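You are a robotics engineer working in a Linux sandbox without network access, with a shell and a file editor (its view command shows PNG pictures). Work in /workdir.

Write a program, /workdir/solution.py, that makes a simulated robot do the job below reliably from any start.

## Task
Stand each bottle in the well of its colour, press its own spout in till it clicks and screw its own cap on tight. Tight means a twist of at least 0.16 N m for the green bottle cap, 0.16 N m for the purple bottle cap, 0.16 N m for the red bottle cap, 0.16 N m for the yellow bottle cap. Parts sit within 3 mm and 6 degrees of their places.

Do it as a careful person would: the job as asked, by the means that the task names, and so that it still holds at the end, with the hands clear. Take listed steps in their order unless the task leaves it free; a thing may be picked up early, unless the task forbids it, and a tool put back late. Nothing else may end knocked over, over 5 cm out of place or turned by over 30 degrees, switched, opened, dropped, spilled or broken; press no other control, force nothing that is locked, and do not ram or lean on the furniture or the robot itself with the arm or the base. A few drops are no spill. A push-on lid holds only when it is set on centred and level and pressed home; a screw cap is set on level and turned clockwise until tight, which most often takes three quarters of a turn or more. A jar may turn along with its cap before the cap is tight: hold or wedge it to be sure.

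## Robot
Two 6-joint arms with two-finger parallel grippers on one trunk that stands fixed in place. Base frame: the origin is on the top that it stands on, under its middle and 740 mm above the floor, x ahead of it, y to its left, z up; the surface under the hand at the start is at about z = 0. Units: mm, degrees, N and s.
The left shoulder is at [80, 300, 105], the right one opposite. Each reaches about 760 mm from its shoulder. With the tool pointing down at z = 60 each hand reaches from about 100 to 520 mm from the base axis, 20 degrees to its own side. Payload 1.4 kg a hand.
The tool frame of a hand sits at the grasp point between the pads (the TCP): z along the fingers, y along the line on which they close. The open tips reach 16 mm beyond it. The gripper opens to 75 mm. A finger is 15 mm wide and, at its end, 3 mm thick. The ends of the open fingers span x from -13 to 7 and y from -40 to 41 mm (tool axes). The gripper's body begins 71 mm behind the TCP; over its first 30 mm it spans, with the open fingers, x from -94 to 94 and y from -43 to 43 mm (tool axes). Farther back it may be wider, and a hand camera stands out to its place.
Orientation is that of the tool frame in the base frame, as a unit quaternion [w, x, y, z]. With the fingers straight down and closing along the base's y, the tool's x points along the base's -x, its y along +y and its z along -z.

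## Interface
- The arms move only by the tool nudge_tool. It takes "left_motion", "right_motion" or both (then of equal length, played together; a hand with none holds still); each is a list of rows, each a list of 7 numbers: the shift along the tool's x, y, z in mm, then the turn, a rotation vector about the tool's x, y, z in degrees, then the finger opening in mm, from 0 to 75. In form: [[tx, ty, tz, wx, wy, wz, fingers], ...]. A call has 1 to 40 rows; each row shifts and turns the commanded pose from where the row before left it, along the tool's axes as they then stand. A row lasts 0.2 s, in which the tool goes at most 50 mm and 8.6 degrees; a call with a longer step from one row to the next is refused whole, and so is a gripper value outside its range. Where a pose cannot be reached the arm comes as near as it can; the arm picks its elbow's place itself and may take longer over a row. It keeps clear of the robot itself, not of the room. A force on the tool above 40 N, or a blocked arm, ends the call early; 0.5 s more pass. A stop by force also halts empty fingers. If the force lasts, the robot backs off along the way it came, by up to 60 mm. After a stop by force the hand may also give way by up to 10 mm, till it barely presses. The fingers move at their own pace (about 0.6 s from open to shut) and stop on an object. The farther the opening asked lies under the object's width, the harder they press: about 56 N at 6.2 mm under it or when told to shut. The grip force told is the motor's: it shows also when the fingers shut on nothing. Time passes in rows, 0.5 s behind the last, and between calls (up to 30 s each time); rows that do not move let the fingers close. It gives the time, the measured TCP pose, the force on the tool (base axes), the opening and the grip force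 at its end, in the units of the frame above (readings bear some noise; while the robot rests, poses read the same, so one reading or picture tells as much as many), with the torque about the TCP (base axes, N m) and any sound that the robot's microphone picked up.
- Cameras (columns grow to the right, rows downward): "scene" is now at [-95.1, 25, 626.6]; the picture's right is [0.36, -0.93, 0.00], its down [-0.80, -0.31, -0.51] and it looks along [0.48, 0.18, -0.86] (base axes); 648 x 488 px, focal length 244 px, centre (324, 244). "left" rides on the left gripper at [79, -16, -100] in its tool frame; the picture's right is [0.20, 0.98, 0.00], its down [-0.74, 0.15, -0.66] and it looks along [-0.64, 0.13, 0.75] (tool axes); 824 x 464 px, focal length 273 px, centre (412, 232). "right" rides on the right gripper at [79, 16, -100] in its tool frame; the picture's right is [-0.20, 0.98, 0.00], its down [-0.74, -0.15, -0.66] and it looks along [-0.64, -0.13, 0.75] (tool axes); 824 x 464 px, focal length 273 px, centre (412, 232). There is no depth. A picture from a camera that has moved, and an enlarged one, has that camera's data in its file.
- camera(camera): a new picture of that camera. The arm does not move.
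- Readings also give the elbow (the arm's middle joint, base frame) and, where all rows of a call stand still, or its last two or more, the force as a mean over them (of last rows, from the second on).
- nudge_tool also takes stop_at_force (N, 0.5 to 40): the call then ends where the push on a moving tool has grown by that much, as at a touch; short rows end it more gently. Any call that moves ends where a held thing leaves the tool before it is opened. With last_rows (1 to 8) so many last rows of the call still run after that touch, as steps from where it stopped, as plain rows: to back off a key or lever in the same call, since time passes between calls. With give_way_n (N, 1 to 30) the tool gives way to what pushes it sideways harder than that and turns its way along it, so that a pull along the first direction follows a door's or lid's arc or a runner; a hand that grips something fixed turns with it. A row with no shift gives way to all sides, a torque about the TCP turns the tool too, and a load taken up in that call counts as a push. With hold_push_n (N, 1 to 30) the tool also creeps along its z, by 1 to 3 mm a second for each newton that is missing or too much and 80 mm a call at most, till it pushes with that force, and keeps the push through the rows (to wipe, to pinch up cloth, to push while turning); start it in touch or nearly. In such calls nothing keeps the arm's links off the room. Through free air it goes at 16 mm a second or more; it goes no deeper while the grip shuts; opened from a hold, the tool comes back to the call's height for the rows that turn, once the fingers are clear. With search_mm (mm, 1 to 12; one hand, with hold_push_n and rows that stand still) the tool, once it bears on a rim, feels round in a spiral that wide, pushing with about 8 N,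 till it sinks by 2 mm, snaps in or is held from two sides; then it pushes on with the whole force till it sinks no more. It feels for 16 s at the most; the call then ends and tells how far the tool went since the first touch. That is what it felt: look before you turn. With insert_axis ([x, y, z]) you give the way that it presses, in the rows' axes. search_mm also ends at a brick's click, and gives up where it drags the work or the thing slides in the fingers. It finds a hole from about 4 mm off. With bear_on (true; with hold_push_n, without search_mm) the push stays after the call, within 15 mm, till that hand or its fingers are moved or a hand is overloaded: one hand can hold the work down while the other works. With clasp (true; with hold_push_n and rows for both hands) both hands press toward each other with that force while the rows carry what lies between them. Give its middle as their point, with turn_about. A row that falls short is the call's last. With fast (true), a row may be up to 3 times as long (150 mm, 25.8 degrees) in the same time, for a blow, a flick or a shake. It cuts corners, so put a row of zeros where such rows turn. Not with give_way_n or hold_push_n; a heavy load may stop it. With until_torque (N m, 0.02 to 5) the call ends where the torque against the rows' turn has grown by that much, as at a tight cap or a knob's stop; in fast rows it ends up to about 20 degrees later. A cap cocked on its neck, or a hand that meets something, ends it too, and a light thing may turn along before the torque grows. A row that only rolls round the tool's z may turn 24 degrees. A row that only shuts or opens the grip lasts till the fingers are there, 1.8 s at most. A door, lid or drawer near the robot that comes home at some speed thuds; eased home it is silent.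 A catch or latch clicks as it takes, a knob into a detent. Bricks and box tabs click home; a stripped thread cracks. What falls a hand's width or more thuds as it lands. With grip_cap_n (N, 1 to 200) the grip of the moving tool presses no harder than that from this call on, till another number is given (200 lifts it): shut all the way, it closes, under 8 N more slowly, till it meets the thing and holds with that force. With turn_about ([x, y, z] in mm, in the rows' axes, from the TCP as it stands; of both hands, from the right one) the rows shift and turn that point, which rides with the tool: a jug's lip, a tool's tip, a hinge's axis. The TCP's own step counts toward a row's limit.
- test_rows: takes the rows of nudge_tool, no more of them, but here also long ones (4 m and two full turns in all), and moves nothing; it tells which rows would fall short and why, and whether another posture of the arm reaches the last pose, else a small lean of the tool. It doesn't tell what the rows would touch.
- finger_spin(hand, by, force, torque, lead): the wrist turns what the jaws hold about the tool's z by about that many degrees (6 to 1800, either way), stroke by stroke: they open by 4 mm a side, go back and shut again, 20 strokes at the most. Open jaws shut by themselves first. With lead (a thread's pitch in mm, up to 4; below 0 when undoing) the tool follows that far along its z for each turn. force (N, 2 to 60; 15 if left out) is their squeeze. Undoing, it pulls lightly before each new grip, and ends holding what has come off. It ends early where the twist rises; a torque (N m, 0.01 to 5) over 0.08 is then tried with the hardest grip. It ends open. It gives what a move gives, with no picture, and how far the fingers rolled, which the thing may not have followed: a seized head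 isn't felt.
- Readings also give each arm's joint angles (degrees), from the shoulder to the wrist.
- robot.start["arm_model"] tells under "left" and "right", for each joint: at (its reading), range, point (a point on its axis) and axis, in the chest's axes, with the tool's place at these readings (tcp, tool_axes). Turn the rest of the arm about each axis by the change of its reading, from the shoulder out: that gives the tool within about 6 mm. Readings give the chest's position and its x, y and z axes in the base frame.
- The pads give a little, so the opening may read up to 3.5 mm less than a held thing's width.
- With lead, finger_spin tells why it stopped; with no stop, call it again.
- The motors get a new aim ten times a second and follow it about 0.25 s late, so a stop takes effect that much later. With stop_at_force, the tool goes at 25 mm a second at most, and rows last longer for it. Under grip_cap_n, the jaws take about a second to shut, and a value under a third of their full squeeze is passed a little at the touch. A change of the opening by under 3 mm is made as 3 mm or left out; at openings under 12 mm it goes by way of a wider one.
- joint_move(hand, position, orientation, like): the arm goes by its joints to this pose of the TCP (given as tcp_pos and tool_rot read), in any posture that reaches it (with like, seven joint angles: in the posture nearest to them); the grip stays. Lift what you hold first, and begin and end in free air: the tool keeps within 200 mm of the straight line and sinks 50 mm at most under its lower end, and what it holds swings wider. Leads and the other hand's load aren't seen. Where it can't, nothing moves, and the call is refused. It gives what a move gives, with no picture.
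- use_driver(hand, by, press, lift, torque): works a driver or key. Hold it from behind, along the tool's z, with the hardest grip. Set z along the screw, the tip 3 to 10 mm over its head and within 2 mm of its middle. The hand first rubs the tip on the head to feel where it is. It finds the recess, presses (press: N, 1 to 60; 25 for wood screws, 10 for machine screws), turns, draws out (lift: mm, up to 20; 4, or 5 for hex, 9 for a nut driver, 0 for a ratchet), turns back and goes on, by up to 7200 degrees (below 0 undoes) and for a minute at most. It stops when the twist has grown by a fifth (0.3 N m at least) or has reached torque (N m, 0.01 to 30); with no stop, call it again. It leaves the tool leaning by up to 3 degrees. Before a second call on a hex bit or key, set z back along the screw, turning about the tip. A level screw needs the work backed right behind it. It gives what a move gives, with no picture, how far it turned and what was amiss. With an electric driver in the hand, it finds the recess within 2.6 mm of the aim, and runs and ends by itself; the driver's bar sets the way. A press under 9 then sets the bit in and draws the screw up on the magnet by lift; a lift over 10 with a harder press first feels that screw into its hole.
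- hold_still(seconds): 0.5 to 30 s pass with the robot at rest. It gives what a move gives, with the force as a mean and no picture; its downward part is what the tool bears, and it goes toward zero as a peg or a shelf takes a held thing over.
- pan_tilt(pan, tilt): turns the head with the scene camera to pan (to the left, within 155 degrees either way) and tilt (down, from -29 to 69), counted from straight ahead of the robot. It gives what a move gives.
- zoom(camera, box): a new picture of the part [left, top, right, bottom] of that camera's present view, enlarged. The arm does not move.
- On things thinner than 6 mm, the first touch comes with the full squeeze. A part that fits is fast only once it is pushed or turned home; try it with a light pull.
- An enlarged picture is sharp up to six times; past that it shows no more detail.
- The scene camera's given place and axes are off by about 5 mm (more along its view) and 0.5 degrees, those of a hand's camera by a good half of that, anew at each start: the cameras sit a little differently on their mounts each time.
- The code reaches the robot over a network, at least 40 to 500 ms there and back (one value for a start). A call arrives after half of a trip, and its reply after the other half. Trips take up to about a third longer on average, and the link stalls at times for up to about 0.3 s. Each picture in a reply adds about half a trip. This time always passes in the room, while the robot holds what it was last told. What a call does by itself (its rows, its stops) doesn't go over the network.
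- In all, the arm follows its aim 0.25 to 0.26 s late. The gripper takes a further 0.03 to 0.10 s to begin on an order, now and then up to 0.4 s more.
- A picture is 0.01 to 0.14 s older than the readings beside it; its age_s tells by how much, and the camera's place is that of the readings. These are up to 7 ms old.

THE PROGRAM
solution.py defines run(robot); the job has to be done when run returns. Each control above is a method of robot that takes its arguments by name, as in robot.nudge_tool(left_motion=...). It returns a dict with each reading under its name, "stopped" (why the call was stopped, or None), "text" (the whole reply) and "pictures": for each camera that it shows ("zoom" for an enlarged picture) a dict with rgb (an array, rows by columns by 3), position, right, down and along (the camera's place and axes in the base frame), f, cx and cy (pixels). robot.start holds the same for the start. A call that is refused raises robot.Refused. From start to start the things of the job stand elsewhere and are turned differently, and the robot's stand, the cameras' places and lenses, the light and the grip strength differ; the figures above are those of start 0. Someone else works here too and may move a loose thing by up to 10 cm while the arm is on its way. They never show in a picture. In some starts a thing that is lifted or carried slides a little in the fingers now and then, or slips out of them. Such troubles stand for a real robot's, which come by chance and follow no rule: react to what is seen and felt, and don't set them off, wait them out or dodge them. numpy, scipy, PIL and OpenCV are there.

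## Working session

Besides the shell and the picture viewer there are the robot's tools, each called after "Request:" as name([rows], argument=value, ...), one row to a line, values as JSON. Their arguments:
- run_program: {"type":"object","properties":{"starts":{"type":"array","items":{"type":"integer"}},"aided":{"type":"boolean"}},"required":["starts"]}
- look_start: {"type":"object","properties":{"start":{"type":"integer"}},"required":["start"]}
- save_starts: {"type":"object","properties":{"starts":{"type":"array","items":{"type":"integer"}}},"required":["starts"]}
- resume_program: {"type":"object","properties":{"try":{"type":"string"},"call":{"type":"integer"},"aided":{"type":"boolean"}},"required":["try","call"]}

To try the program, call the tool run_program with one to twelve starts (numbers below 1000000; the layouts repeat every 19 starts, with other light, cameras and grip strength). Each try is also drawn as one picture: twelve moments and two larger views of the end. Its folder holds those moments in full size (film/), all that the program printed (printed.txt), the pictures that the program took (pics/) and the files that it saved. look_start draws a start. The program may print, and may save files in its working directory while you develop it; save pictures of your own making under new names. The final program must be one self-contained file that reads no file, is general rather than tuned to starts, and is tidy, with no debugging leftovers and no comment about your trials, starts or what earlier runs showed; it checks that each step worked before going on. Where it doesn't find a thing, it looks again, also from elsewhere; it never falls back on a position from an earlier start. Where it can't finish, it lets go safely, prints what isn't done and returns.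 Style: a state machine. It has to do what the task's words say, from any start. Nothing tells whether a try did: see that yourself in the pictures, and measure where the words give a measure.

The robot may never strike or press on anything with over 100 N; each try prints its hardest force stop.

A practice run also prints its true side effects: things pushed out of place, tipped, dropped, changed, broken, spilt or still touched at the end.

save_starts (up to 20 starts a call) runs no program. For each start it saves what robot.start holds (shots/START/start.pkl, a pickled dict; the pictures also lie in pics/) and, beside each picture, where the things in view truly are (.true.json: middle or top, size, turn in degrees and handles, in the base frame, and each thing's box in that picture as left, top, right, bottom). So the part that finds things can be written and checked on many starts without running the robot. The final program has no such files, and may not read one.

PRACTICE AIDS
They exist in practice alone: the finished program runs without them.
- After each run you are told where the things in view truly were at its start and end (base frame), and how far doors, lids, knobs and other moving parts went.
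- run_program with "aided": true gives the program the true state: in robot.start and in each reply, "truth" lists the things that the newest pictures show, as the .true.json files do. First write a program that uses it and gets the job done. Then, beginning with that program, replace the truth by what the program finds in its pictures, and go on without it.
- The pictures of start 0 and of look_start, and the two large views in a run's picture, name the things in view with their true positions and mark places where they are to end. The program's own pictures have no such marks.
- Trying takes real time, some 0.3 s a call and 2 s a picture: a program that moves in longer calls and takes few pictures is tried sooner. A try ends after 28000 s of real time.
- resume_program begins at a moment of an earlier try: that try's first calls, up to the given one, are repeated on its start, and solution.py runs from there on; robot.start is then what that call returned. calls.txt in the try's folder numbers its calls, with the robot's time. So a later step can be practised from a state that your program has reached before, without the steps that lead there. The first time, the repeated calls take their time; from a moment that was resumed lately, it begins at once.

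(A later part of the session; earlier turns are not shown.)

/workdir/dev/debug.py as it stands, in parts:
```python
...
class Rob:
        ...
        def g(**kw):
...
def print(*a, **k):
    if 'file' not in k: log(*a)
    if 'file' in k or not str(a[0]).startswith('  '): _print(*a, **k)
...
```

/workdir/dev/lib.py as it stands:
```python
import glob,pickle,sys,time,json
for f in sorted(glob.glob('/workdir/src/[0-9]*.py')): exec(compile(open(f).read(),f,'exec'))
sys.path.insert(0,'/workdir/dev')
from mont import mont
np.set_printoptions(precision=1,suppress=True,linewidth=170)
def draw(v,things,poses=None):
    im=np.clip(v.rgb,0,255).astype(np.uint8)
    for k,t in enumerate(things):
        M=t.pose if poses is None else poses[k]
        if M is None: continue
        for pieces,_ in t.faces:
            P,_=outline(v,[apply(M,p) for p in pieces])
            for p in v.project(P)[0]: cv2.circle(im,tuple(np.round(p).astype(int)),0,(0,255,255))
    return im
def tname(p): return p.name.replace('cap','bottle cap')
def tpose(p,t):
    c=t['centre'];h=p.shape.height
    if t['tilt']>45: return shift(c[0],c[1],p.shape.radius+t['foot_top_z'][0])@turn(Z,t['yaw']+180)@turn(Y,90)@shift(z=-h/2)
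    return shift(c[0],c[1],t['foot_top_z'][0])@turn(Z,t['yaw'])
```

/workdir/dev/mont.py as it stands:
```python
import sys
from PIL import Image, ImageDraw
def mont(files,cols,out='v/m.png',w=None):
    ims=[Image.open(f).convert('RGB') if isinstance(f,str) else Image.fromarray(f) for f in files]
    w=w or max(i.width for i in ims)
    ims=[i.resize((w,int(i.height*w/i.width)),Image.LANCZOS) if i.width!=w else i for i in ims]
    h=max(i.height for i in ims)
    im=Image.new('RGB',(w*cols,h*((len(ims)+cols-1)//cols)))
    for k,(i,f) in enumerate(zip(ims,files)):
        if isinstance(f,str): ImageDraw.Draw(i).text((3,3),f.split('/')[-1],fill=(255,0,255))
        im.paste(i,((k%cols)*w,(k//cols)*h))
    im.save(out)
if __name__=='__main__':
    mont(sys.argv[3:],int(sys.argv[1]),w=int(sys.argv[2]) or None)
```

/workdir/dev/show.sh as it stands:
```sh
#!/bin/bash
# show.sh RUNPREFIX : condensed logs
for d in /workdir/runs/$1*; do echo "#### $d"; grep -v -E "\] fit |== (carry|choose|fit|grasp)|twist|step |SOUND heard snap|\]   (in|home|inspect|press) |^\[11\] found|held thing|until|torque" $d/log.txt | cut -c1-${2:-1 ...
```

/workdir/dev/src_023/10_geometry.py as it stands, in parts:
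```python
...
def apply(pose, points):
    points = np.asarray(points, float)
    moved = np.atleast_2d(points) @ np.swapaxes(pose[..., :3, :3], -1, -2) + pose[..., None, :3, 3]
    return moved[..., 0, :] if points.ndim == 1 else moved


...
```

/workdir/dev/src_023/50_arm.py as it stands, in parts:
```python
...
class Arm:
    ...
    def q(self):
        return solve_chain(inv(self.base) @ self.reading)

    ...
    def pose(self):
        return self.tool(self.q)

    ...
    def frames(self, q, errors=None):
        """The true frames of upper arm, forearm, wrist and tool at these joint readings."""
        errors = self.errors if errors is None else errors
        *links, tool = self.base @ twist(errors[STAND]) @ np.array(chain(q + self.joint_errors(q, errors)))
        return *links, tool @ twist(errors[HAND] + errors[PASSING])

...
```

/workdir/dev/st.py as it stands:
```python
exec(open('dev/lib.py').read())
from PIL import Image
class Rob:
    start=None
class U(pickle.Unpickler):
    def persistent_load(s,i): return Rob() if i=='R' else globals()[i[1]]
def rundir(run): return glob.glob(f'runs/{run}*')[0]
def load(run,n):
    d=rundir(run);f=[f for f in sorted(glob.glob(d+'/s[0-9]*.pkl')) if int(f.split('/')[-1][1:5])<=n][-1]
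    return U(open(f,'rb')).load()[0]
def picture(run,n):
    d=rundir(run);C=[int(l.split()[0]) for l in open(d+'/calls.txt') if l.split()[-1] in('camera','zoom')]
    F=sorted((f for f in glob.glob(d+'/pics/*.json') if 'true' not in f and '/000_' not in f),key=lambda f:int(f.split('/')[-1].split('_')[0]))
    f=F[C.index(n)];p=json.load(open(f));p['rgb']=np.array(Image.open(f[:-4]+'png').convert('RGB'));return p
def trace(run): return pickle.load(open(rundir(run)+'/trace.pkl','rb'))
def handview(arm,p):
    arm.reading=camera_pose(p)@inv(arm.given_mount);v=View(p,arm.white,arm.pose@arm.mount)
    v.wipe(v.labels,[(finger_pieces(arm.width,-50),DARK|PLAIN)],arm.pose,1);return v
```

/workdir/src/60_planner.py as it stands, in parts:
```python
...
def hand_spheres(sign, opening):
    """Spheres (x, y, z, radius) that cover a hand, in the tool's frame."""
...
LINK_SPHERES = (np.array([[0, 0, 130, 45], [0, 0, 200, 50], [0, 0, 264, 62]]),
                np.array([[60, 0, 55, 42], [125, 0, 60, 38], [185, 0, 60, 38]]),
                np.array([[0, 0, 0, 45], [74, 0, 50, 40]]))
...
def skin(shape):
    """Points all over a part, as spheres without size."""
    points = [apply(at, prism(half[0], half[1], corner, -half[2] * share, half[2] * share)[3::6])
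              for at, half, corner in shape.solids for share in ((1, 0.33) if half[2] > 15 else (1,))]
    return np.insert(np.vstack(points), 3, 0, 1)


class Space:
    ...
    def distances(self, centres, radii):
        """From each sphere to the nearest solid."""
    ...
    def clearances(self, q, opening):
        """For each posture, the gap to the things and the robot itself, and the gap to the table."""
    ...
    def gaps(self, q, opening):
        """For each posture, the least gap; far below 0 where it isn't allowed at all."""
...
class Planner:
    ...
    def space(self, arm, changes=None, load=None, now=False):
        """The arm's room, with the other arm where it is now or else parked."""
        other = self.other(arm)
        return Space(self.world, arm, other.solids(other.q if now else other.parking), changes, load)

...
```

Request:
run_program(starts=[21,23,24,26,27,28,30,33,34,35,36,37])

```text
start 21: the program ran to its end; ended at 121 s after 41 calls; force stops 0; side effects: none; picture: runs/025_start21/film.png
truly, at the start (base frame, mm): green bottle middle [202.0, -108.0, 44.0], turned 128.0 degrees; purple bottle middle [169.0, 34.0, 44.0], turned -168.0 degrees; red bottle middle [410.0, -373.0, 44.0], turned -10.0 degrees; yellow bottle middle [241.0, -323.0, 44.0], turned 63.0 degrees; green spout middle [552.0, -340.0, 11.0], turned 57.0 degrees; green bottle cap middle [397.0, -148.0, 16.0], turned 56.0 degrees; purple spout middle [687.0, -335.0, 11.0], turned 21.0 degrees; purple bottle cap middle [472.0, -174.0, 16.0], turned 59.0 degrees; red spout middle [736.0, -425.0, 11.0], turned 11.0 degrees; red bottle cap middle [679.0, -492.0, 16.0], turned -88.0 degrees; yellow spout middle [465.0, -589.0, 11.0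], turned -44.0 degrees; yellow bottle cap middle [734.0, -569.0, 16.0], turned 146.0 degrees; spout board middle [543.0, -532.0, 8.0], turned -45.0 degrees; bottle leaflet middle [584.0, -19.0, 133.0], turned -39.0 degrees
truly, at the end (base frame, mm): green bottle middle [202.0, -108.0, 44.0], turned 128.0 degrees; purple bottle middle [169.0, 34.0, 44.0], turned -168.0 degrees; red bottle middle [410.0, -373.0, 44.0], turned -10.0 degrees; yellow bottle middle [241.0, -323.0, 44.0], turned 63.0 degrees; green spout middle [552.0, -340.0, 11.0], turned 57.0 degrees; green bottle cap middle [397.0, -148.0, 16.0], turned 56.0 degrees; purple spout middle [687.0, -335.0, 11.0], turned 21.0 degrees; purple bottle cap middle [472.0, -174.0, 16.0], turned 59.0 degrees; red spout middle [736.0, -425.0, 11.0], turned 11.0 degrees; red bottle cap middle [679.0, -492.0, 16.0], turned -88.0 degrees; yellow spout middle [465.0, -589.0, 11.0], turned -44.0 degrees; yellow bottle cap middle [734.0, -569.0, 16.0], turned 146.0 degrees; bottle leaflet middle [584.0, -19.0, 133.0], turned -39.0 degrees; spout board middle [543.0, -532.0, 8.0], turned -45.0 degrees
calibrate: the left arm has no free way
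choose: the left arm has no free way
choose: the left arm has no free way
choose: the left arm has no free way
choose: the left arm has no free way
choose: the left arm has no free way
choose: the left arm has no free way
choose: the left arm has no free way
choose: the left arm has no free way
choose: the left arm has no free way
choose: the left arm has no free way
choose: the left arm has no free way
choose: the left arm has no free way
choose: the left arm has no free way
choose: the left arm has no free way
choose: the left arm has no free way
choose: the left arm has no free way
choose: the left arm has no free way
choose: the left arm has no free way
choose: the left arm has no free way
choose: the left arm has no free way
choose: the left arm has no free way
choose: the left arm has no free way
choose: the left arm has no free way
choose: the left arm has no free way
choose: the left arm has no free way
choose: the left arm has no free way
choose: the left arm has no free way
choose: the left arm has no free way
choose: the left arm has no free way
choose: the left arm has no free way
choose: the left arm has no free way
choose: the left arm has no free way
choose: the left arm has no free way
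choose: the left arm has no free way
choose: the left arm has no free way
choose: the left arm has no free way
choose: the left arm has no free way
choose: the left arm has no free way
choose: the left arm has no free way
choose: the left arm has no free way
choose: the left arm has no free way
choose: the left arm has no free way
choose: the left arm has no free way
choose: the left arm has no free way
choose: the left arm has no free way
choose: the left arm has no free way
choose: the left arm has no free way
Not done: green bottle, purple bottle, red bottle, yellow bottle, green cap, purple cap, red cap, yellow cap, green spout, purple spout, red spout, yellow spout
calls 41 done

start 23: the program ran to its end; ended at 637 s after 379 calls; force stops 0; side effects: paste green spout is still touched; picture: runs/025_start23/film.png
truly, at the start (base frame, mm): green bottle middle [294.0, 461.0, 44.0], turned 31.0 degrees; purple bottle middle [659.0, 442.0, 44.0], turned -116.0 degrees; red bottle middle [363.0, 351.0, 44.0], turned 180.0 degrees; green spout middle [297.0, 141.0, 11.0], turned -116.0 degrees; green bottle cap middle [560.0, 96.0, 16.0], turned 51.0 degrees; purple spout middle [324.0, -50.0, 11.0], turned -56.0 degrees; purple bottle cap middle [264.0, 241.0, 16.0], turned 139.0 degrees; red spout middle [492.0, 9.0, 11.0], turned -106.0 degrees; red bottle cap middle [359.0, 249.0, 16.0], turned 14.0 degrees; yellow spout middle [509.0, 365.0, 11.0], turned -144.0 degrees; yellow bottle cap middle [237.0, -170.0, 16.0], turned -142.0 degrees; spout board middle [175.0, 23.0, 8.0], turned -135.0 degrees; bottle leaflet middle [675.0, -52.0, 133.0], turned -141.0 degrees
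truly, at the end (base frame, mm): green bottle middle [528.0, 261.0, 52.0], turned -44.0 degrees; purple bottle middle [477.0, 210.0, 52.0], turned -135.0 degrees; red bottle middle [426.0, 161.0, 52.0], turned 135.0 degrees; yellow bottle middle [812.0, 481.0, 44.0], turned 74.0 degrees; green spout middle [528.0, 261.0, 103.0], turned -149.0 degrees; green bottle cap middle [560.0, 96.0, 16.0], turned 51.0 degrees; purple spout middle [477.0, 210.0, 102.0], turned -133.0 degrees; purple bottle cap middle [264.0, 241.0, 16.0], turned 139.0 degrees; red spout middle [492.0, 9.0, 11.0], turned -106.0 degrees; red bottle cap middle [359.0, 249.0, 16.0], turned 14.0 degrees; yellow spout middle [509.0, 365.0, 11.0], turned -144.0 degrees; yellow bottle cap middle [237.0, -170.0, 16.0], turned -142.0 degrees; bottle leaflet middle [675.0, -52.0, 133.0], turned -141.0 degrees; spout board middle [175.0, 23.0, 8.0], turned -135.0 degrees
choose: no way to take the yellow bottle
choose: no way to take the yellow bottle
choose: no way to take the yellow bottle
choose: no way to take the yellow bottle
press: row 1 steps farther than a row can; nothing moved
press: row 1 steps farther than a row can; nothing moved
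calls 379 done gb pb rb ps

start 24: the program ran to its end; ended at 2149 s after 1015 calls; force stops 0; side effects: none; picture: runs/025_start24/film.png
truly, at the start (base frame, mm): green bottle middle [452.0, 63.0, 44.0], turned -134.0 degrees; purple bottle middle [286.0, 209.0, 44.0], turned -109.0 degrees; red bottle middle [496.0, 171.0, 44.0], turned 20.0 degrees; yellow bottle middle [423.0, 273.0, 44.0], turned 84.0 degrees; green spout middle [10.0, 89.0, 11.0], turned -82.0 degrees; green bottle cap middle [223.0, 138.0, 16.0], turned -180.0 degrees; purple spout middle [284.0, -332.0, 11.0], turned 55.0 degrees; purple bottle cap middle [473.0, -40.0, 16.0], turned 62.0 degrees; red spout middle [186.0, 84.0, 11.0], turned 60.0 degrees; red bottle cap middle [346.0, -65.0, 16.0], turned 161.0 degrees; yellow spout middle [432.0, -114.0, 11.0], turned -156.0 degrees; yellow bottle cap middle [280.0, -205.0, 16.0], turned -52.0 degrees; bottle leaflet middle [541.0, -208.0, 133.0], turned -138.0 degrees; spout board middle [34.0, -119.0, 8.0], turned -135.0 degrees
truly, at the end (base frame, mm): green bottle middle [386.0, 120.0, 52.0], turned -137.0 degrees; purple bottle middle [335.0, 69.0, 52.0], turned -138.0 degrees; red bottle middle [284.0, 18.0, 52.0], turned -48.0 degrees; yellow bottle middle [233.0, -33.0, 52.0], turned 42.0 degrees; green bottle cap middle [386.0, 120.0, 101.0], turned 137.0 degrees; purple bottle cap middle [335.0, 69.0, 101.0], turned 147.0 degrees; red bottle cap middle [284.0, 18.0, 101.0], turned -139.0 degrees; yellow bottle cap middle [233.0, -33.0, 101.0], turned -169.0 degrees; spout board middle [34.0, -119.0, 8.0], turned -135.0 degrees
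press: row 1 steps farther than a row can; nothing moved
approach: the left arm was stopped: None
carry: the left arm has no free way
carry: the left arm has no free way
fit: the purple cap does not go in
All bottles stand in their wells, with spouts in and caps tight.
calls 1015 done gb pb rb yb gc pc rc yc gs ps rs ys

start 26: the program ran to its end; ended at 1038 s after 506 calls; force stops 0; side effects: paste green spout is still touched; picture: runs/025_start26/film.png
truly, at the start (base frame, mm): green bottle middle [587.0, 325.0, 44.0], turned 69.0 degrees; purple bottle middle [360.0, 241.0, 44.0], turned -123.0 degrees; red bottle middle [641.0, 183.0, 44.0], turned 118.0 degrees; yellow bottle middle [777.0, 362.0, 44.0], turned 159.0 degrees; green spout middle [286.0, 146.0, 11.0], turned 137.0 degrees; green bottle cap middle [337.0, -7.0, 16.0], turned -116.0 degrees; purple spout middle [268.0, 16.0, 11.0], turned -76.0 degrees; purple bottle cap middle [412.0, 32.0, 16.0], turned 137.0 degrees; red spout middle [318.0, -97.0, 11.0], turned 178.0 degrees; red bottle cap middle [296.0, 315.0, 16.0], turned -169.0 degrees; yellow spout middle [446.0, 348.0, 11.0], turned -18.0 degrees; yellow bottle cap middle [138.0, 108.0, 16.0], turned -62.0 degrees; spout board middle [175.0, 23.0, 8.0], turned -135.0 degrees; bottle leaflet middle [702.0, -13.0, 133.0], turned -140.0 degrees
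truly, at the end (base frame, mm): green bottle middle [528.0, 262.0, 52.0], turned 45.0 degrees; purple bottle middle [476.0, 211.0, 52.0], turned -135.0 degrees; red bottle middle [425.0, 160.0, 52.0], turned 45.0 degrees; yellow bottle middle [375.0, 109.0, 52.0], turned 135.0 degrees; green spout middle [528.0, 261.0, 104.0], turned 145.0 degrees; green bottle cap middle [337.0, -7.0, 16.0], turned -116.0 degrees; purple spout middle [476.0, 211.0, 102.0], turned -89.0 degrees; purple bottle cap middle [412.0, 32.0, 16.0], turned 137.0 degrees; red spout middle [425.0, 160.0, 102.0], turned -134.0 degrees; red bottle cap middle [296.0, 315.0, 16.0], turned -169.0 degrees; yellow spout middle [375.0, 109.0, 102.0], turned -145.0 degrees; yellow bottle cap middle [138.0, 108.0, 16.0], turned -62.0 degrees; bottle leaflet middle [702.0, -13.0, 133.0], turned -140.0 degrees; spout board middle [175.0, 23.0, 8.0], turned -135.0 degrees
press: row 1 steps farther than a row can; nothing moved
press: row 1 steps farther than a row can; nothing moved
calls 506 done gb pb rb yb ps rs ys

start 27: the program ran to its end; ended at 2881 s after 1268 calls; force stops 0; side effects: none; picture: runs/025_start27/film.png
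truly, at the start (base frame, mm): green bottle middle [275.0, 70.0, 44.0], turned 50.0 degrees; purple bottle middle [210.0, -119.0, 44.0], turned 84.0 degrees; red bottle middle [229.0, 35.0, 44.0], turned -50.0 degrees; yellow bottle middle [134.0, 187.0, 44.0], turned 89.0 degrees; green spout middle [569.0, -79.0, 11.0], turned -116.0 degrees; green bottle cap middle [312.0, -345.0, 16.0], turned 36.0 degrees; purple spout middle [597.0, -147.0, 11.0], turned 26.0 degrees; purple bottle cap middle [380.0, -447.0, 16.0], turned 19.0 degrees; red spout middle [656.0, -533.0, 11.0], turned -163.0 degrees; red bottle cap middle [755.0, -323.0, 16.0], turned -155.0 degrees; yellow spout middle [447.0, 26.0, 11.0], turned -84.0 degrees; yellow bottle cap middle [544.0, -283.0, 16.0], turned -18.0 degrees; spout board middle [543.0, -390.0, 8.0], turned -45.0 degrees; bottle leaflet middle [617.0, 132.0, 133.0], turned -45.0 degrees
truly, at the end (base frame, mm): green bottle middle [304.0, -38.0, 52.0], turned 45.0 degrees; purple bottle middle [355.0, -89.0, 52.0], turned 133.0 degrees; red bottle middle [406.0, -140.0, 52.0], turned -48.0 degrees; yellow bottle middle [457.0, -191.0, 52.0], turned 43.0 degrees; green bottle cap middle [304.0, -38.0, 101.0], turned 164.0 degrees; purple bottle cap middle [355.0, -89.0, 101.0], turned -148.0 degrees; red spout middle [406.0, -140.0, 102.0], turned -169.0 degrees; red bottle cap middle [406.0, -140.0, 101.0], turned -170.0 degrees; yellow bottle cap middle [457.0, -191.0, 101.0], turned -107.0 degrees; spout board middle [543.0, -390.0, 8.0], turned -45.0 degrees
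fit: the purple bottle does not go in
press: row 1 steps farther than a row can; nothing moved
approach: the red spout cannot be taken as planned
approach: the green spout cannot be taken as planned
approach: the red spout is gone
approach: the red cap cannot be taken as planned
approach: the red cap keeps moving
carry: the red cap cannot be set down as it is held
carry: the red cap cannot be set down as it is held
carry: the red cap cannot be set down as it is held
carry: the red cap cannot be set down as it is held
All bottles stand in their wells, with spouts in and caps tight.
calls 1268 done gb pb rb yb gc pc rc yc gs ps rs ys

start 28: the program ran to its end; ended at 1138 s after 586 calls; force stops 0; side effects: paste green spout is still touched; picture: runs/025_start28/film.png
truly, at the start (base frame, mm): green bottle middle [562.0, 421.0, 44.0], turned 115.0 degrees; purple bottle middle [764.0, 355.0, 44.0], turned -175.0 degrees; red bottle middle [678.0, 427.0, 44.0], turned 42.0 degrees; yellow bottle middle [630.0, 496.0, 44.0], turned 109.0 degrees; green spout middle [436.0, -165.0, 11.0], turned 36.0 degrees; green bottle cap middle [267.0, -57.0, 16.0], turned 112.0 degrees; purple spout middle [146.0, 125.0, 11.0], turned -179.0 degrees; purple bottle cap middle [479.0, 333.0, 16.0], turned -163.0 degrees; red spout middle [329.0, 222.0, 11.0], turned 156.0 degrees; red bottle cap middle [240.0, -112.0, 16.0], turned -44.0 degrees; yellow spout middle [476.0, 117.0, 11.0], turned -32.0 degrees; yellow bottle cap middle [403.0, -25.0, 16.0], turned -63.0 degrees; spout board middle [175.0, 23.0, 8.0], turned -135.0 degrees; bottle leaflet middle [725.0, 18.0, 133.0], turned -127.0 degrees
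truly, at the end (base frame, mm): green bottle middle [527.0, 262.0, 52.0], turned 44.0 degrees; purple bottle middle [477.0, 211.0, 52.0], turned 135.0 degrees; red bottle middle [427.0, 160.0, 52.0], turned -45.0 degrees; yellow bottle middle [375.0, 109.0, 52.0], turned 45.0 degrees; green spout middle [528.0, 262.0, 103.0], turned 156.0 degrees; green bottle cap middle [267.0, -57.0, 16.0], turned 112.0 degrees; purple spout middle [477.0, 211.0, 102.0], turned 160.0 degrees; purple bottle cap middle [479.0, 333.0, 16.0], turned -163.0 degrees; red spout middle [329.0, 222.0, 11.0], turned 156.0 degrees; red bottle cap middle [240.0, -112.0, 16.0], turned -44.0 degrees; yellow spout middle [375.0, 109.0, 102.0], turned -103.0 degrees; yellow bottle cap middle [403.0, -25.0, 16.0], turned -63.0 degrees; bottle leaflet middle [725.0, 18.0, 133.0], turned -127.0 degrees; spout board middle [175.0, 23.0, 8.0], turned -135.0 degrees
fit: the yellow spout does not go in
press: row 1 steps farther than a row can; nothing moved
press: row 1 steps farther than a row can; nothing moved
calls 586 done gb pb rb yb ps ys

start 30: the program ran to its end; ended at 1011 s after 478 calls; force stops 0; side effects: paste green spout is still touched; picture: runs/025_start30/film.png
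truly, at the start (base frame, mm): green bottle middle [710.0, 383.0, 44.0], turned -13.0 degrees; purple bottle middle [787.0, 237.0, 44.0], turned 112.0 degrees; red bottle middle [439.0, 294.0, 44.0], turned 54.0 degrees; yellow bottle middle [567.0, 173.0, 44.0], turned -116.0 degrees; green spout middle [83.0, -103.0, 11.0], turned 153.0 degrees; green bottle cap middle [344.0, 279.0, 16.0], turned 159.0 degrees; purple spout middle [304.0, -54.0, 11.0], turned 166.0 degrees; purple bottle cap middle [523.0, 117.0, 16.0], turned -137.0 degrees; red spout middle [396.0, 27.0, 11.0], turned 171.0 degrees; red bottle cap middle [201.0, -141.0, 16.0], turned -146.0 degrees; yellow spout middle [300.0, 186.0, 11.0], turned 77.0 degrees; yellow bottle cap middle [429.0, -25.0, 16.0], turned 26.0 degrees; bottle leaflet middle [587.0, -61.0, 133.0], turned -134.0 degrees; spout board middle [175.0, 23.0, 8.0], turned -135.0 degrees
truly, at the end (base frame, mm): green bottle middle [528.0, 262.0, 52.0], turned -45.0 degrees; purple bottle middle [477.0, 211.0, 52.0], turned 135.0 degrees; red bottle middle [426.0, 159.0, 52.0], turned 45.0 degrees; yellow bottle middle [375.0, 109.0, 52.0], turned -135.0 degrees; green spout middle [528.0, 262.0, 103.0], turned -172.0 degrees; green bottle cap middle [344.0, 279.0, 16.0], turned 159.0 degrees; purple spout middle [477.0, 211.0, 102.0], turned -166.0 degrees; purple bottle cap middle [345.0, 361.0, 16.0], turned -108.0 degrees; red spout middle [396.0, 27.0, 11.0], turned 171.0 degrees; red bottle cap middle [201.0, -141.0, 16.0], turned -146.0 degrees; yellow spout middle [375.0, 109.0, 102.0], turned 135.0 degrees; yellow bottle cap middle [429.0, -25.0, 16.0], turned 26.0 degrees; bottle leaflet middle [587.0, -61.0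, 133.0], turned -134.0 degrees; spout board middle [175.0, 23.0, 8.0], turned -135.0 degrees
approach: the purple bottle cannot be taken as planned
approach: the purple bottle cannot be taken as planned
approach: the purple bottle cannot be taken as planned
choose: no way to take the purple bottle
press: row 1 steps farther than a row can; nothing moved
press: row 1 steps farther than a row can; nothing moved
calls 478 done gb pb rb yb ps ys

start 33: the program ran to its end; ended at 1720 s after 862 calls; force stops 1, the hardest at 40 N; side effects: none; picture: runs/025_start33/film.png
truly, at the start (base frame, mm): green bottle middle [28.0, 108.0, 44.0], turned -8.0 degrees; purple bottle middle [300.0, -156.0, 44.0], turned 180.0 degrees; red bottle middle [183.0, -34.0, 44.0], turned -176.0 degrees; yellow bottle middle [347.0, 31.0, 44.0], turned 109.0 degrees; green spout middle [545.0, -86.0, 11.0], turned -33.0 degrees; green bottle cap middle [766.0, -284.0, 16.0], turned -115.0 degrees; purple spout middle [474.0, -527.0, 11.0], turned -83.0 degrees; purple bottle cap middle [167.0, -132.0, 16.0], turned -45.0 degrees; red spout middle [468.0, -426.0, 11.0], turned 47.0 degrees; red bottle cap middle [707.0, -139.0, 16.0], turned -86.0 degrees; yellow spout middle [558.0, -277.0, 11.0], turned -144.0 degrees; yellow bottle cap middle [672.0, -365.0, 16.0], turned 128.0 degrees; spout board middle [543.0, -390.0, 8.0], turned -45.0 degrees; bottle leaflet middle [604.0, 138.0, 133.0], turned -43.0 degrees
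truly, at the end (base frame, mm): green bottle middle [304.0, -38.0, 52.0], turned -135.0 degrees; purple bottle middle [355.0, -89.0, 52.0], turned -138.0 degrees; red bottle middle [406.0, -140.0, 52.0], turned 132.0 degrees; yellow bottle middle [457.0, -191.0, 52.0], turned 133.0 degrees; green spout middle [304.0, -38.0, 102.0], turned 179.0 degrees; green bottle cap middle [766.0, -284.0, 16.0], turned -115.0 degrees; purple bottle cap middle [355.0, -89.0, 101.0], turned -102.0 degrees; red bottle cap middle [406.0, -140.0, 101.0], turned 125.0 degrees; yellow spout middle [457.0, -191.0, 102.0], turned 160.0 degrees; yellow bottle cap middle [457.0, -191.0, 101.0], turned 135.0 degrees; spout board middle [543.0, -390.0, 8.0], turned -45.0 degrees
approach: the purple spout is gone
approach: the green cap cannot be taken as planned
approach: the green cap cannot be taken as planned
approach: the green cap cannot be taken as planned
approach: the green cap cannot be taken as planned
approach: the green cap cannot be taken as planned
approach: the green cap is gone
recover: the right arm was stopped: stopped in row 2 (right hand): the force on the tool passed its limit at 40 N (the readings are from after the stop); the commanded pose is now the measured one
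approach: the green cap cannot be taken as planned
approach: the green cap cannot be taken as planned
Not done: green cap
calls 862 done gb pb rb yb pc rc yc gs ps rs ys

start 34: the program ran to its end; ended at 2075 s after 976 calls; force stops 0; side effects: none; picture: runs/025_start34/film.png
truly, at the start (base frame, mm): green bottle middle [610.0, 255.0, 44.0], turned -156.0 degrees; purple bottle middle [475.0, 280.0, 44.0], turned 72.0 degrees; red bottle middle [526.0, 134.0, 44.0], turned 27.0 degrees; yellow bottle middle [725.0, 111.0, 44.0], turned 156.0 degrees; green spout middle [218.0, -48.0, 11.0], turned -88.0 degrees; green bottle cap middle [-5.0, -182.0, 16.0], turned 26.0 degrees; purple spout middle [218.0, -203.0, 11.0], turned -162.0 degrees; purple bottle cap middle [234.0, -117.0, 16.0], turned -110.0 degrees; red spout middle [307.0, 199.0, 11.0], turned 147.0 degrees; red bottle cap middle [409.0, -57.0, 16.0], turned 49.0 degrees; yellow spout middle [393.0, 191.0, 11.0], turned 69.0 degrees; yellow bottle cap middle [458.0, 8.0, 16.0], turned -17.0 degrees; bottle leaflet middle [600.0, -149.0, 133.0], turned -137.0 degrees; spout board middle [105.0, -48.0, 8.0], turned -135.0 degrees
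truly, at the end (base frame, mm): green bottle middle [457.0, 191.0, 52.0], turned 133.0 degrees; purple bottle middle [406.0, 140.0, 52.0], turned 43.0 degrees; red bottle middle [355.0, 89.0, 52.0], turned -48.0 degrees; yellow bottle middle [304.0, 38.0, 52.0], turned 132.0 degrees; green bottle cap middle [457.0, 191.0, 101.0], turned -166.0 degrees; purple bottle cap middle [406.0, 140.0, 101.0], turned -152.0 degrees; red bottle cap middle [355.0, 89.0, 101.0], turned 162.0 degrees; yellow bottle cap middle [304.0, 38.0, 101.0], turned -175.0 degrees
grasp: the fingers closed to 23.0 mm on the yellow spout
approach: the yellow cap keeps moving
All bottles stand in their wells, with spouts in and caps tight.
calls 976 done gb pb rb yb gc pc rc yc gs ps rs ys

start 35: the program ran to its end; ended at 2212 s after 941 calls; force stops 0; side effects: none; picture: runs/025_start35/film.png
truly, at the start (base frame, mm): green bottle middle [179.0, 579.0, 44.0], turned -129.0 degrees; purple bottle middle [386.0, 621.0, 44.0], turned -41.0 degrees; red bottle middle [353.0, 286.0, 44.0], turned -140.0 degrees; yellow bottle middle [366.0, 554.0, 44.0], turned 98.0 degrees; green spout middle [285.0, 249.0, 24.0], turned 9.0 degrees; green bottle cap middle [393.0, 381.0, 16.0], turned 56.0 degrees; purple spout middle [338.0, 3.0, 11.0], turned 39.0 degrees; purple bottle cap middle [303.0, 95.0, 16.0], turned 101.0 degrees; red bottle cap middle [462.0, -87.0, 16.0], turned -138.0 degrees; yellow spout middle [359.0, 218.0, 11.0], turned 150.0 degrees; yellow bottle cap middle [66.0, 121.0, 16.0], turned -3.0 degrees; bottle leaflet middle [570.0, 274.0, 133.0], turned -85.0 degrees; spout board middle [208.0, 40.0, 8.0], turned -90.0 degrees
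truly, at the end (base frame, mm): green bottle middle [288.0, 458.0, 52.0], turned 177.0 degrees; purple bottle middle [288.0, 386.0, 52.0], turned -93.0 degrees; red bottle middle [288.0, 314.0, 52.0], turned 177.0 degrees; yellow bottle middle [288.0, 242.0, 52.0], turned 87.0 degrees; green bottle cap middle [288.0, 458.0, 101.0], turned 147.0 degrees; purple bottle cap middle [288.0, 386.0, 101.0], turned 131.0 degrees; red bottle cap middle [288.0, 314.0, 101.0], turned -80.0 degrees; yellow bottle cap middle [288.0, 242.0, 101.0], turned -116.0 degrees
calibrate: the right camera does not make out the rack
calibrate: the right camera does not make out the rack
carry: the left arm has no free way
carry: the left arm has no free way
carry: the left arm has no free way
carry: the left arm has no free way
approach: the purple cap is gone
approach: the purple cap cannot be taken as planned
All bottles stand in their wells, with spouts in and caps tight.
calls 941 done gb pb rb yb gc pc rc yc gs ps rs ys

start 36: the program ran to its end; ended at 813 s after 405 calls; force stops 0; side effects: none; picture: runs/025_start36/film.png
truly, at the start (base frame, mm): green bottle middle [605.0, 400.0, 44.0], turned -162.0 degrees; purple bottle middle [330.0, 209.0, 44.0], turned 27.0 degrees; red bottle middle [433.0, 344.0, 44.0], turned -28.0 degrees; yellow bottle middle [313.0, 279.0, 44.0], turned 64.0 degrees; green spout middle [404.0, -107.0, 11.0], turned -69.0 degrees; green bottle cap middle [367.0, -156.0, 16.0], turned -123.0 degrees; purple spout middle [328.0, -106.0, 11.0], turned -29.0 degrees; purple bottle cap middle [260.0, -77.0, 16.0], turned 73.0 degrees; red spout middle [183.0, -148.0, 11.0], turned -94.0 degrees; red bottle cap middle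 [242.0, 228.0, 16.0], turned 69.0 degrees; yellow spout middle [545.0, 31.0, 11.0], turned -73.0 degrees; yellow bottle cap middle [438.0, 5.0, 16.0], turned 120.0 degrees; bottle leaflet middle [676.0, -45.0, 133.0], turned -139.0 degrees; spout board middle [140.0, -13.0, 8.0], turned -135.0 degrees
truly, at the end (base frame, mm): green bottle middle [493.0, 226.0, 52.0], turned 135.0 degrees; purple bottle middle [442.0, 175.0, 52.0], turned -45.0 degrees; red bottle middle [391.0, 124.0, 52.0], turned -135.0 degrees; yellow bottle middle [339.0, 74.0, 52.0], turned 45.0 degrees; green spout middle [493.0, 226.0, 102.0], turned -151.0 degrees; green bottle cap middle [367.0, -156.0, 16.0], turned -123.0 degrees; purple spout middle [442.0, 175.0, 102.0], turned -177.0 degrees; purple bottle cap middle [260.0, -77.0, 16.0], turned 73.0 degrees; red spout middle [391.0, 124.0, 102.0], turned -135.0 degrees; red bottle cap middle [242.0, 228.0, 16.0], turned 69.0 degrees; yellow spout middle [545.0, 31.0, 11.0], turned -73.0 degrees; yellow bottle cap middle [438.0, 5.0, 16.0], turned 120.0 degrees; bottle leaflet middle [676.0, -45.0, 133.0], turned -139.0 degrees; spout board middle [140.0, -13.0, 8.0], turned -135.0 degrees
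  r = _umath_linalg.det(a, signature=signature)
approach: SVD did not converge
recover: a pose is out of reach
recover: a pose is out of reach
recover: a pose is out of reach
recover: a pose is out of reach
recover: a pose is out of reach
recover: a pose is out of reach
recover: a pose is out of reach
recover: a pose is out of reach
recover: a pose is out of reach
recover: a pose is out of reach
recover: a pose is out of reach
recover: a pose is out of reach
recover: a pose is out of reach
recover: a pose is out of reach
recover: a pose is out of reach
recover: a pose is out of reach
recover: a pose is out of reach
recover: a pose is out of reach
recover: a pose is out of reach
recover: a pose is out of reach
recover: a pose is out of reach
recover: a pose is out of reach
recover: a pose is out of reach
recover: a pose is out of reach
recover: a pose is out of reach
recover: a pose is out of reach
recover: a pose is out of reach
recover: a pose is out of reach
recover: a pose is out of reach
recover: a pose is out of reach
recover: a pose is out of reach
recover: a pose is out of reach
recover: a pose is out of reach
recover: a pose is out of reach
recover: a pose is out of reach
recover: a pose is out of reach
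recover: a pose is out of reach
recover: a pose is out of reach
recover: a pose is out of reach
recover: a pose is out of reach
recover: a pose is out of reach
recover: a pose is out of reach
recover: a pose is out of reach
recover: a pose is out of reach
recover: a pose is out of reach
recover: a pose is out of reach
recover: a pose is out of reach
Not done: green cap, purple cap, red cap, yellow cap, yellow spout
calls 405 done gb pb rb yb gs ps rs

start 37: the program ran to its end; ended at 434 s after 279 calls; force stops 0; side effects: paste green spout is still touched; picture: runs/025_start37/film.png
truly, at the start (base frame, mm): green bottle middle [521.0, 347.0, 44.0], turned -99.0 degrees; purple bottle middle [678.0, 196.0, 44.0], turned -168.0 degrees; red bottle middle [445.0, 267.0, 44.0], turned -168.0 degrees; yellow bottle middle [349.0, 330.0, 44.0], turned 122.0 degrees; green spout middle [273.0, 295.0, 11.0], turned -175.0 degrees; green bottle cap middle [138.0, -121.0, 16.0], turned -83.0 degrees; purple spout middle [285.0, -3.0, 11.0], turned -38.0 degrees; purple bottle cap middle [346.0, -74.0, 16.0], turned -67.0 degrees; red spout middle [252.0, 181.0, 11.0], turned -13.0 degrees; red bottle cap middle [488.0, 102.0, 16.0], turned 161.0 degrees; yellow spout middle [170.0, 143.0, 11.0], turned -1.0 degrees; yellow bottle cap middle [471.0, 19.0, 16.0], turned 95.0 degrees; spout board middle [175.0, 23.0, 8.0], turned -135.0 degrees; bottle leaflet middle [703.0, -14.0, 133.0], turned -127.0 degrees
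truly, at the end (base frame, mm): green bottle middle [527.0, 261.0, 52.0], turned -135.0 degrees; purple bottle middle [476.0, 211.0, 52.0], turned 134.0 degrees; red bottle middle [425.0, 160.0, 52.0], turned 135.0 degrees; yellow bottle middle [374.0, 108.0, 52.0], turned 45.0 degrees; green spout middle [527.0, 261.0, 103.0], turned 171.0 degrees; green bottle cap middle [138.0, -121.0, 16.0], turned -83.0 degrees; purple spout middle [285.0, -3.0, 11.0], turned -38.0 degrees; purple bottle cap middle [346.0, -74.0, 16.0], turned -67.0 degrees; red spout middle [252.0, 181.0, 11.0], turned -13.0 degrees; red bottle cap middle [488.0, 102.0, 16.0], turned 161.0 degrees; yellow spout middle [170.0, 143.0, 11.0], turned -1.0 degrees; yellow bottle cap middle [471.0, 19.0, 16.0], turned 95.0 degrees; bottle leaflet middle [703.0, -14.0, 133.0], turned -127.0 degrees; spout board middle [175.0, 23.0, 8.0], turned -135.0 degrees
press: row 1 steps farther than a row can; nothing moved
press: row 1 steps farther than a row can; nothing moved
calls 279 done gb pb rb yb
```

```bash
cd /workdir; cat > /tmp/a.py <<'EOF'
exec(open('dev/st.py').read())
def who(sp,q,op):
    arm=sp.arm;fr=arm.frames(q[None]);hand=hand_spheres(arm.sign,op)
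    if sp.load is not None:
        p=skin(sp.load.shape);hand=np.vstack([hand,np.column_stack([apply(sp.load.held,p[:,:3]),p[:,3]])])
    sph=(*LINK_SPHERES,hand);C=np.concatenate([apply(f,g[:,:3]) for f,g in zip(fr,sph)],1);R=np.vstack(sph)[:,3]
    S=sp.solids
    for s in S:
        sp.solids=[s];d=sp.distances(C,R)[0]
        if d.min()<12: print('    solid',s[0][:3,3],np.array(s[1]),'gap',d.min().round(1),'sphere',np.vstack(sph)[d.argmin()])
    sp.solids=S;print('   q',q,'clear',np.ravel(sp.clearances(q[None],op)),'gaps',sp.gaps(q[None],op))
if __name__=='__main__':
    j=load('025_start21',41)
    for a in j.arms: print(a.side,a.pose[:3,3],a.calibrated,a.errors);who(j.planner.space(a,now=True),a.q,75);who(j.planner.space(a,now=True),a.parking*1.,75)
EOF
sed -n '2,11p' /tmp/a.py >> dev/st.py; python /tmp/a.py; head -22 runs/025_start21/log.txt | cut -c1-200
```

```text
left [ 283.3 -166.5  134.7] True [-24.8  -1.6   2.4   0.2  -0.6   0.4   0.1   0.4   0.4  -5.1  -1.8  -1.   -1.6   0.2   1.4  -0.    0.1  -0.2   0.1   0.6  -0.3   0.1   0.2   0.2  -0.    0.1  -0. ]
   q [ -63.3   17.4    8.4   24.8   17.9 -110.7] clear [38.3 94.9] gaps [38.3]
    solid [ 808.9  169.3 1000. ] [2000.  200. 1000.] gap -25.6 sphere [-81.1 -50.5 -56.   13. ]
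   q [ 58. -20.  12.  82.   0.   0.] clear [-25.6 184.7] gaps [-25.6]
right [ 148.2 -462.8  205. ] True [-5.9 -2.2 -2.9 -0.1  0.1  0.3  0.1 -0.6  0.1 -0.6 -1.  -1.5  0.2 -1.4 -2.7  0.2  0.6 -0.1  0.5  0.4  0.  -0.4 -0.2 -0.2 -0.  -0.   0. ]
   q [-58.5 -20.2  12.2  82.2   0.3  -0.6] clear [ 30.5 178.5] gaps [30.5]
   q [-58. -20.  12.  82.   0.   0.] clear [ 30.7 178.7] gaps [30.7]
[0] == fold t=0 cpu=1
[2] == survey t=10 cpu=1
[11] found green bottle [ 195.1 -114.6   44. ] tilt 2 ev 0.00
[11] found purple bottle [162.2  27.   43.9] tilt 1 ev 0.00
[11] found red bottle [ 402.8 -378.9   43.9] tilt 3 ev 0.00
[11] found green cap [ 388.7 -154.7   16. ] tilt 90 ev 1.67
[11] found purple cap [ 463. -181.   16.] tilt 90 ev 1.27
[11] found red cap [ 670.  -497.5   16. ] tilt 90 ev 1.22
[11] found yellow cap [ 724.4 -573.1   16. ] tilt 91 ev 1.80
[11] found green spout [ 544.  -346.1   10.3] tilt 91 ev 0.00
[11] found purple spout [ 677.2 -340.3   10.3] tilt 89 ev 0.00
[11] found red spout [ 725.6 -429.7   10.3] tilt 90 ev 0.00
[11] found yellow spout [ 458.5 -595.    10.3] tilt 90 ev 0.00
[11] fit [-1.5 -0.4  3.1  0.4 -0.2 -0.2] [3.4 3.5 1.1] rack:0.56 board:0.98 purple bottle:0.72 red bottle:0.67 green cap:0.76 purple cap:0.85 red cap:0.89 yellow cap:0.81 green spout:0.88 purple spout
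[11] == choose t=0 cpu=5
[12] fit [-1.7 -0.5  2.7  0.4 -0.3 -0.2] [1.2 1.5 1.2] rack:0.55 board:0.80 purple bottle:0.69 red bottle:0.60 green cap:0.85 purple cap:0.74 red cap:0.84 yellow cap:0.65 green spout:0.84 purple spout
[12] == calibrate t=0 cpu=6
[12] calibrate: the left arm has no free way
[12] == recover t=0 cpu=19
[12] == choose t=0 cpu=19
[13] fit [-1.9 -0.3  2.9  0.4 -0.3 -0.2] [1.2 1.5 1.2] rack:0.56 board:0.79 purple bottle:0.70 red bottle:0.62 green cap:0.80 purple cap:0.80 red cap:0.82 yellow cap:0.60 green spout:0.88 purple spout
[13] == calibrate t=0 cpu=20
```

```bash
cd /workdir; dev/show.sh 025_start23 140 | head -24; dev/show.sh 025_start30 140 | head -30;  dev/show.sh 025_start33 200 | awk -F'[][]' '$2>735' | head -60
```

```text
#### /workdir/runs/025_start23
[0] == fold t=0 cpu=1
[2] == survey t=9 cpu=1
[12] == calibrate t=0 cpu=6
[23] found green bottle [291.2 464.4  43.8] tilt 2 ev 0.00
[27] == calibrate t=0 cpu=11
[42] == approach red bottle left  cost 2.2 w36 o50.0 pitch 69 t=0 cpu=15
[85] == approach green bottle left  cost 2.4 w36 o50.0 pitch 68 t=0 cpu=19
[119]   wiggled [ 0.9 -0.6 16. ] [-2.5, 0.3, -1.5]
[127] == approach purple bottle left  cost 3.9 w36 o50.0 pitch 38 t=0 cpu=22
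[173] changed green cap [560.4  97.6  15.1] [551.4  94.   16. ] dot 0.3 ev 0.00
[175] changed green cap [551.4  94.   16. ] [558.  100.8  16. ] dot 0.2 ev 0.31
[175] == approach green spout left stage cost 7.3 w20.4 o34.4 pitch 79 t=0 cpu=35
[190] == lay_down t=341 cpu=36
[202] choose: no way to take the yellow bottle
[202] == recover t=0 cpu=38
[203] == search t=0 cpu=38
[217] found yellow bottle [812.9 488.6  43.9] tilt 1 ev 0.00
[219] choose: no way to take the yellow bottle
[219] == recover t=0 cpu=42
[220] == search t=0 cpu=42
[232] found yellow bottle [815.4 489.1  44. ] tilt 1 ev 0.00
[234] choose: no way to take the yellow bottle
[234] == recover t=0 cpu=45
#### /workdir/runs/025_start30
[0] == fold t=0 cpu=1
[2] == survey t=9 cpu=1
[12] == calibrate t=0 cpu=6
[28] == calibrate t=0 cpu=11
[43] == approach yellow bottle left  cost 2.4 w36 o50.0 pitch 58 t=0 cpu=18
[45] changed purple bottle [790.8 230.5  43.9] [804.2 228.5  44.1] dot 1.0 ev 0.00
[81]   wiggled [-0.4 -0.1 19.5] [-0.4, 0.0, -1.8]
[83]   wiggled [-0.3  0.3  7.6] [-1.0, 0.1, -2.0]
[91] == approach red bottle left  cost 2.5 w36 o50.0 pitch 68 t=0 cpu=22
[133] == approach green bottle left  cost 3.5 w36 o50.0 pitch 37 t=0 cpu=26
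[171]   wiggled [ 1.8 -0.4 14.9] [0.4, -0.7, -1.7]
[173]   wiggled [ 1.5 -0.1  0.7] [0.3, -1.1, -1.5]
[180] == approach purple bottle left  cost 6.9 w23 o37.0 pitch 19 t=0 cpu=41
[187] approach: the purple bottle cannot be taken as planned
[187] == recover t=0 cpu=52
[193] == approach purple bottle left  cost 9.4 w23 o37.0 pitch 19 t=0 cpu=60
[199] changed purple bottle [792.2 228.4  44.9] [812.  234.   44.9] dot 1.0 ev 0.00
[199] approach: the purple bottle cannot be taken as planned
[199] == recover t=0 cpu=68
[205] changed purple bottle [807.1 233.1  45.1] [792.4 230.8  44. ] dot 1.0 ev 0.00
[205] == approach purple bottle left  cost 10.6 w23 o37.0 pitch 19 t=0 cpu=80
[211] changed purple bottle [792.4 230.8  44. ] [1129.8  125.1   44. ] dot 1.0 ev 0.00
[211] approach: the purple bottle cannot be taken as planned
[211] == recover t=0 cpu=91
[217] == approach purple cap left stage cost 7.5 w32 o46.0 pitch 64 t=0 cpu=100
[236] == lay_down t=560 cpu=111
[249] choose: no way to take the purple bottle
[249] == recover t=0 cpu=112
[250] == search t=0 cpu=112
[739] == approach yellow cap right stage cost 8.0 w32 o46.0 pitch 51 t=0 cpu=192
[742] changed green cap [ 734.2 -277.6   16. ] [ 777.3 -290.5   16.1] dot 1.0 ev 1.52
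[742] changed yellow cap [ 646.3 -355.5   15.9] [ 680.2 -371.6   16.3] dot 1.0 ev 1.70
[758] == lay_down t=1476 cpu=202
[772] changed green cap [ 776.5 -290.4   16.1] [ 745.6 -286.7   16. ] dot 1.0 ev 1.54
[772] == approach yellow cap left  cost 2.5 w32 o46.0 pitch 60 t=0 cpu=203
[803]   wiggled [-0.3  0.   1.3] [-0.6, -1.6, -1.2]
[808] == screw t=0 cpu=210
[862] == report t=1720 cpu=216
[862] Not done: green cap
```

```bash
cd /workdir; dev/show.sh 025_start33 150 | awk -F'[][]' '$2>620 && $2<739' | grep -v "== recover" | head -50; awk -F'[][]' '$2>=180 && $2<=212' runs/025_start30/log.txt | grep "\] fit" | cut -c1-220; R=runs/025_start30; ls $R/d01[89]*.jpg $R/d02[01]*.jpg
```

```text
[625] changed green cap [ 770.5 -290.6   16.3] [ 728.3 -277.8   16. ] dot 1.0 ev 1.61
[625] changed red cap [ 712.2 -143.7   16.2] [ 672.6 -139.    16. ] dot 1.0 ev 1.46
[625] == approach red cap right stage cost 8.6 w44 o58.0 pitch 40 t=0 cpu=161
[627] changed green cap [ 728.3 -277.8   16. ] [ 764.8 -289.    15.8] dot 1.0 ev 1.62
[627] changed red cap [ 672.6 -139.    16. ] [ 706.6 -144.7   15.9] dot 1.0 ev 2.15
[649] == lay_down t=1227 cpu=176
[656] changed red cap [ 227.2 -217.    16. ] [ 282.3 -203.9   16. ] dot 1.0 ev 1.89
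[658] changed green cap [ 765.4 -290.6   15.8] [ 727.9 -277.1   16. ] dot 1.0 ev 1.49
[658] changed red cap [ 283.1 -203.8   16. ] [ 268.4 -198.2   16. ] dot 1.0 ev 2.17
[658] == approach red cap right  cost 3.5 w32 o46.0 pitch 80 t=0 cpu=177
[661] changed red cap [ 268.4 -198.2   16. ] [ 283.7 -203.7   16. ] dot 1.0 ev 3.16
[689] == screw t=0 cpu=185
[180] fit [ 0.3  0.7  5.  -0.   0.3 -0.1] [1.3 1.4 1.1] rack:0.43 board:0.59 green bottle:0.38 purple bottle:0.63 red bottle:0.38 yellow bottle:0.46 green cap:0.94 purple cap:0.95 red cap:0.97 yellow cap:0.96 green spout
[184] fit [0. 0. 0. 0. 0. 0.] [0.8 0.9 0.8] 
[187] fit [ 0.  -0.   0.1 -0.  -0.   0. ] [0.8 1.  0.7] purple bottle:0.82
[191] fit [ 0.  0. -0.  0.  0. -0.] [0.8 1.  0.7] purple bottle:0.61
[193] fit [ 0.4  1.4  4.4 -0.   0.3 -0.1] [1.3 1.4 1.2] rack:0.42 board:0.66 green bottle:0.37 purple bottle:0.60 red bottle:0.39 yellow bottle:0.45 green cap:0.96 purple cap:0.99 red cap:0.96 yellow cap:0.95 green spout
[196] fit [-0.  -0.  -0.2 -0.   0.   0. ] [0.8 0.9 0.7] purple bottle:0.81
[199] fit [-0.2  0.  -1.1  0.   0.1 -0. ] [0.9 1.1 0.6] purple bottle:0.96
[203] fit [-0. -0.  0. -0.  0. -0.] [0.9 1.1 0.8] 
[205] fit [-1.1  1.8  2.8 -0.1  0.1 -0.1] [1.3 1.4 1.2] rack:0.44 board:0.66 green bottle:0.35 red bottle:0.39 yellow bottle:0.46 green cap:0.92 purple cap:0.99 red cap:0.96 yellow cap:0.95 green spout:0.99 purple spout:
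[208] fit [0. 0. 0. 0. 0. 0.] [0.9 1.1 0.8] 
[211] fit [-0.2  0.1 -0.2  0.   0.2  0. ] [0.9 1.1 0.8] purple bottle:0.52
runs/025_start30/d0180_fit.jpg
runs/025_start30/d0184_fit.jpg
runs/025_start30/d0187_fit.jpg
runs/025_start30/d0191_fit.jpg
runs/025_start30/d0193_fit.jpg
runs/025_start30/d0196_fit.jpg
runs/025_start30/d0199_fit.jpg
runs/025_start30/d0203_fit.jpg
runs/025_start30/d0205_fit.jpg
runs/025_start30/d0208_fit.jpg
runs/025_start30/d0211_fit.jpg
runs/025_start30/d0215_fit.jpg
runs/025_start30/d0217_fit.jpg
```

```bash
cd /workdir; R=runs/025_start30; S=runs/025_start33; grep -E "^\[(5[0-9][0-9]|62[0-9]|658)\] fit" $S/log.txt | grep -E "rack:" | tail -8 | cut -c1-200; python dev/mont.py 4 480 $R/d0184_fit.jpg $R/d0187_fit.jpg $R/d0196_fit.jpg $R/d0199_fit.jpg $R/d0208_fit.jpg $R/d0211_fit.jpg $S/d0625_fit.jpg $S/d0658_fit.jpg
```

```text
[520] fit [-0.3  0.1  0.4 -0.  -0.1  0.2] [0.4 0.4 0.4] rack:0.44 green bottle:0.33 purple bottle:0.32 red bottle:0.82
[521] fit [-0.4 -0.1  0.2  0.  -0.1  0. ] [0.4 0.4 0.4] rack:0.52 green bottle:0.37 purple bottle:0.35 red bottle:0.62
[563] fit [-0.  -0.6 -0.  -0.  -0.1 -0.1] [0.4 0.4 0.4] rack:0.65 green bottle:0.25 purple bottle:0.33 red bottle:0.89
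```

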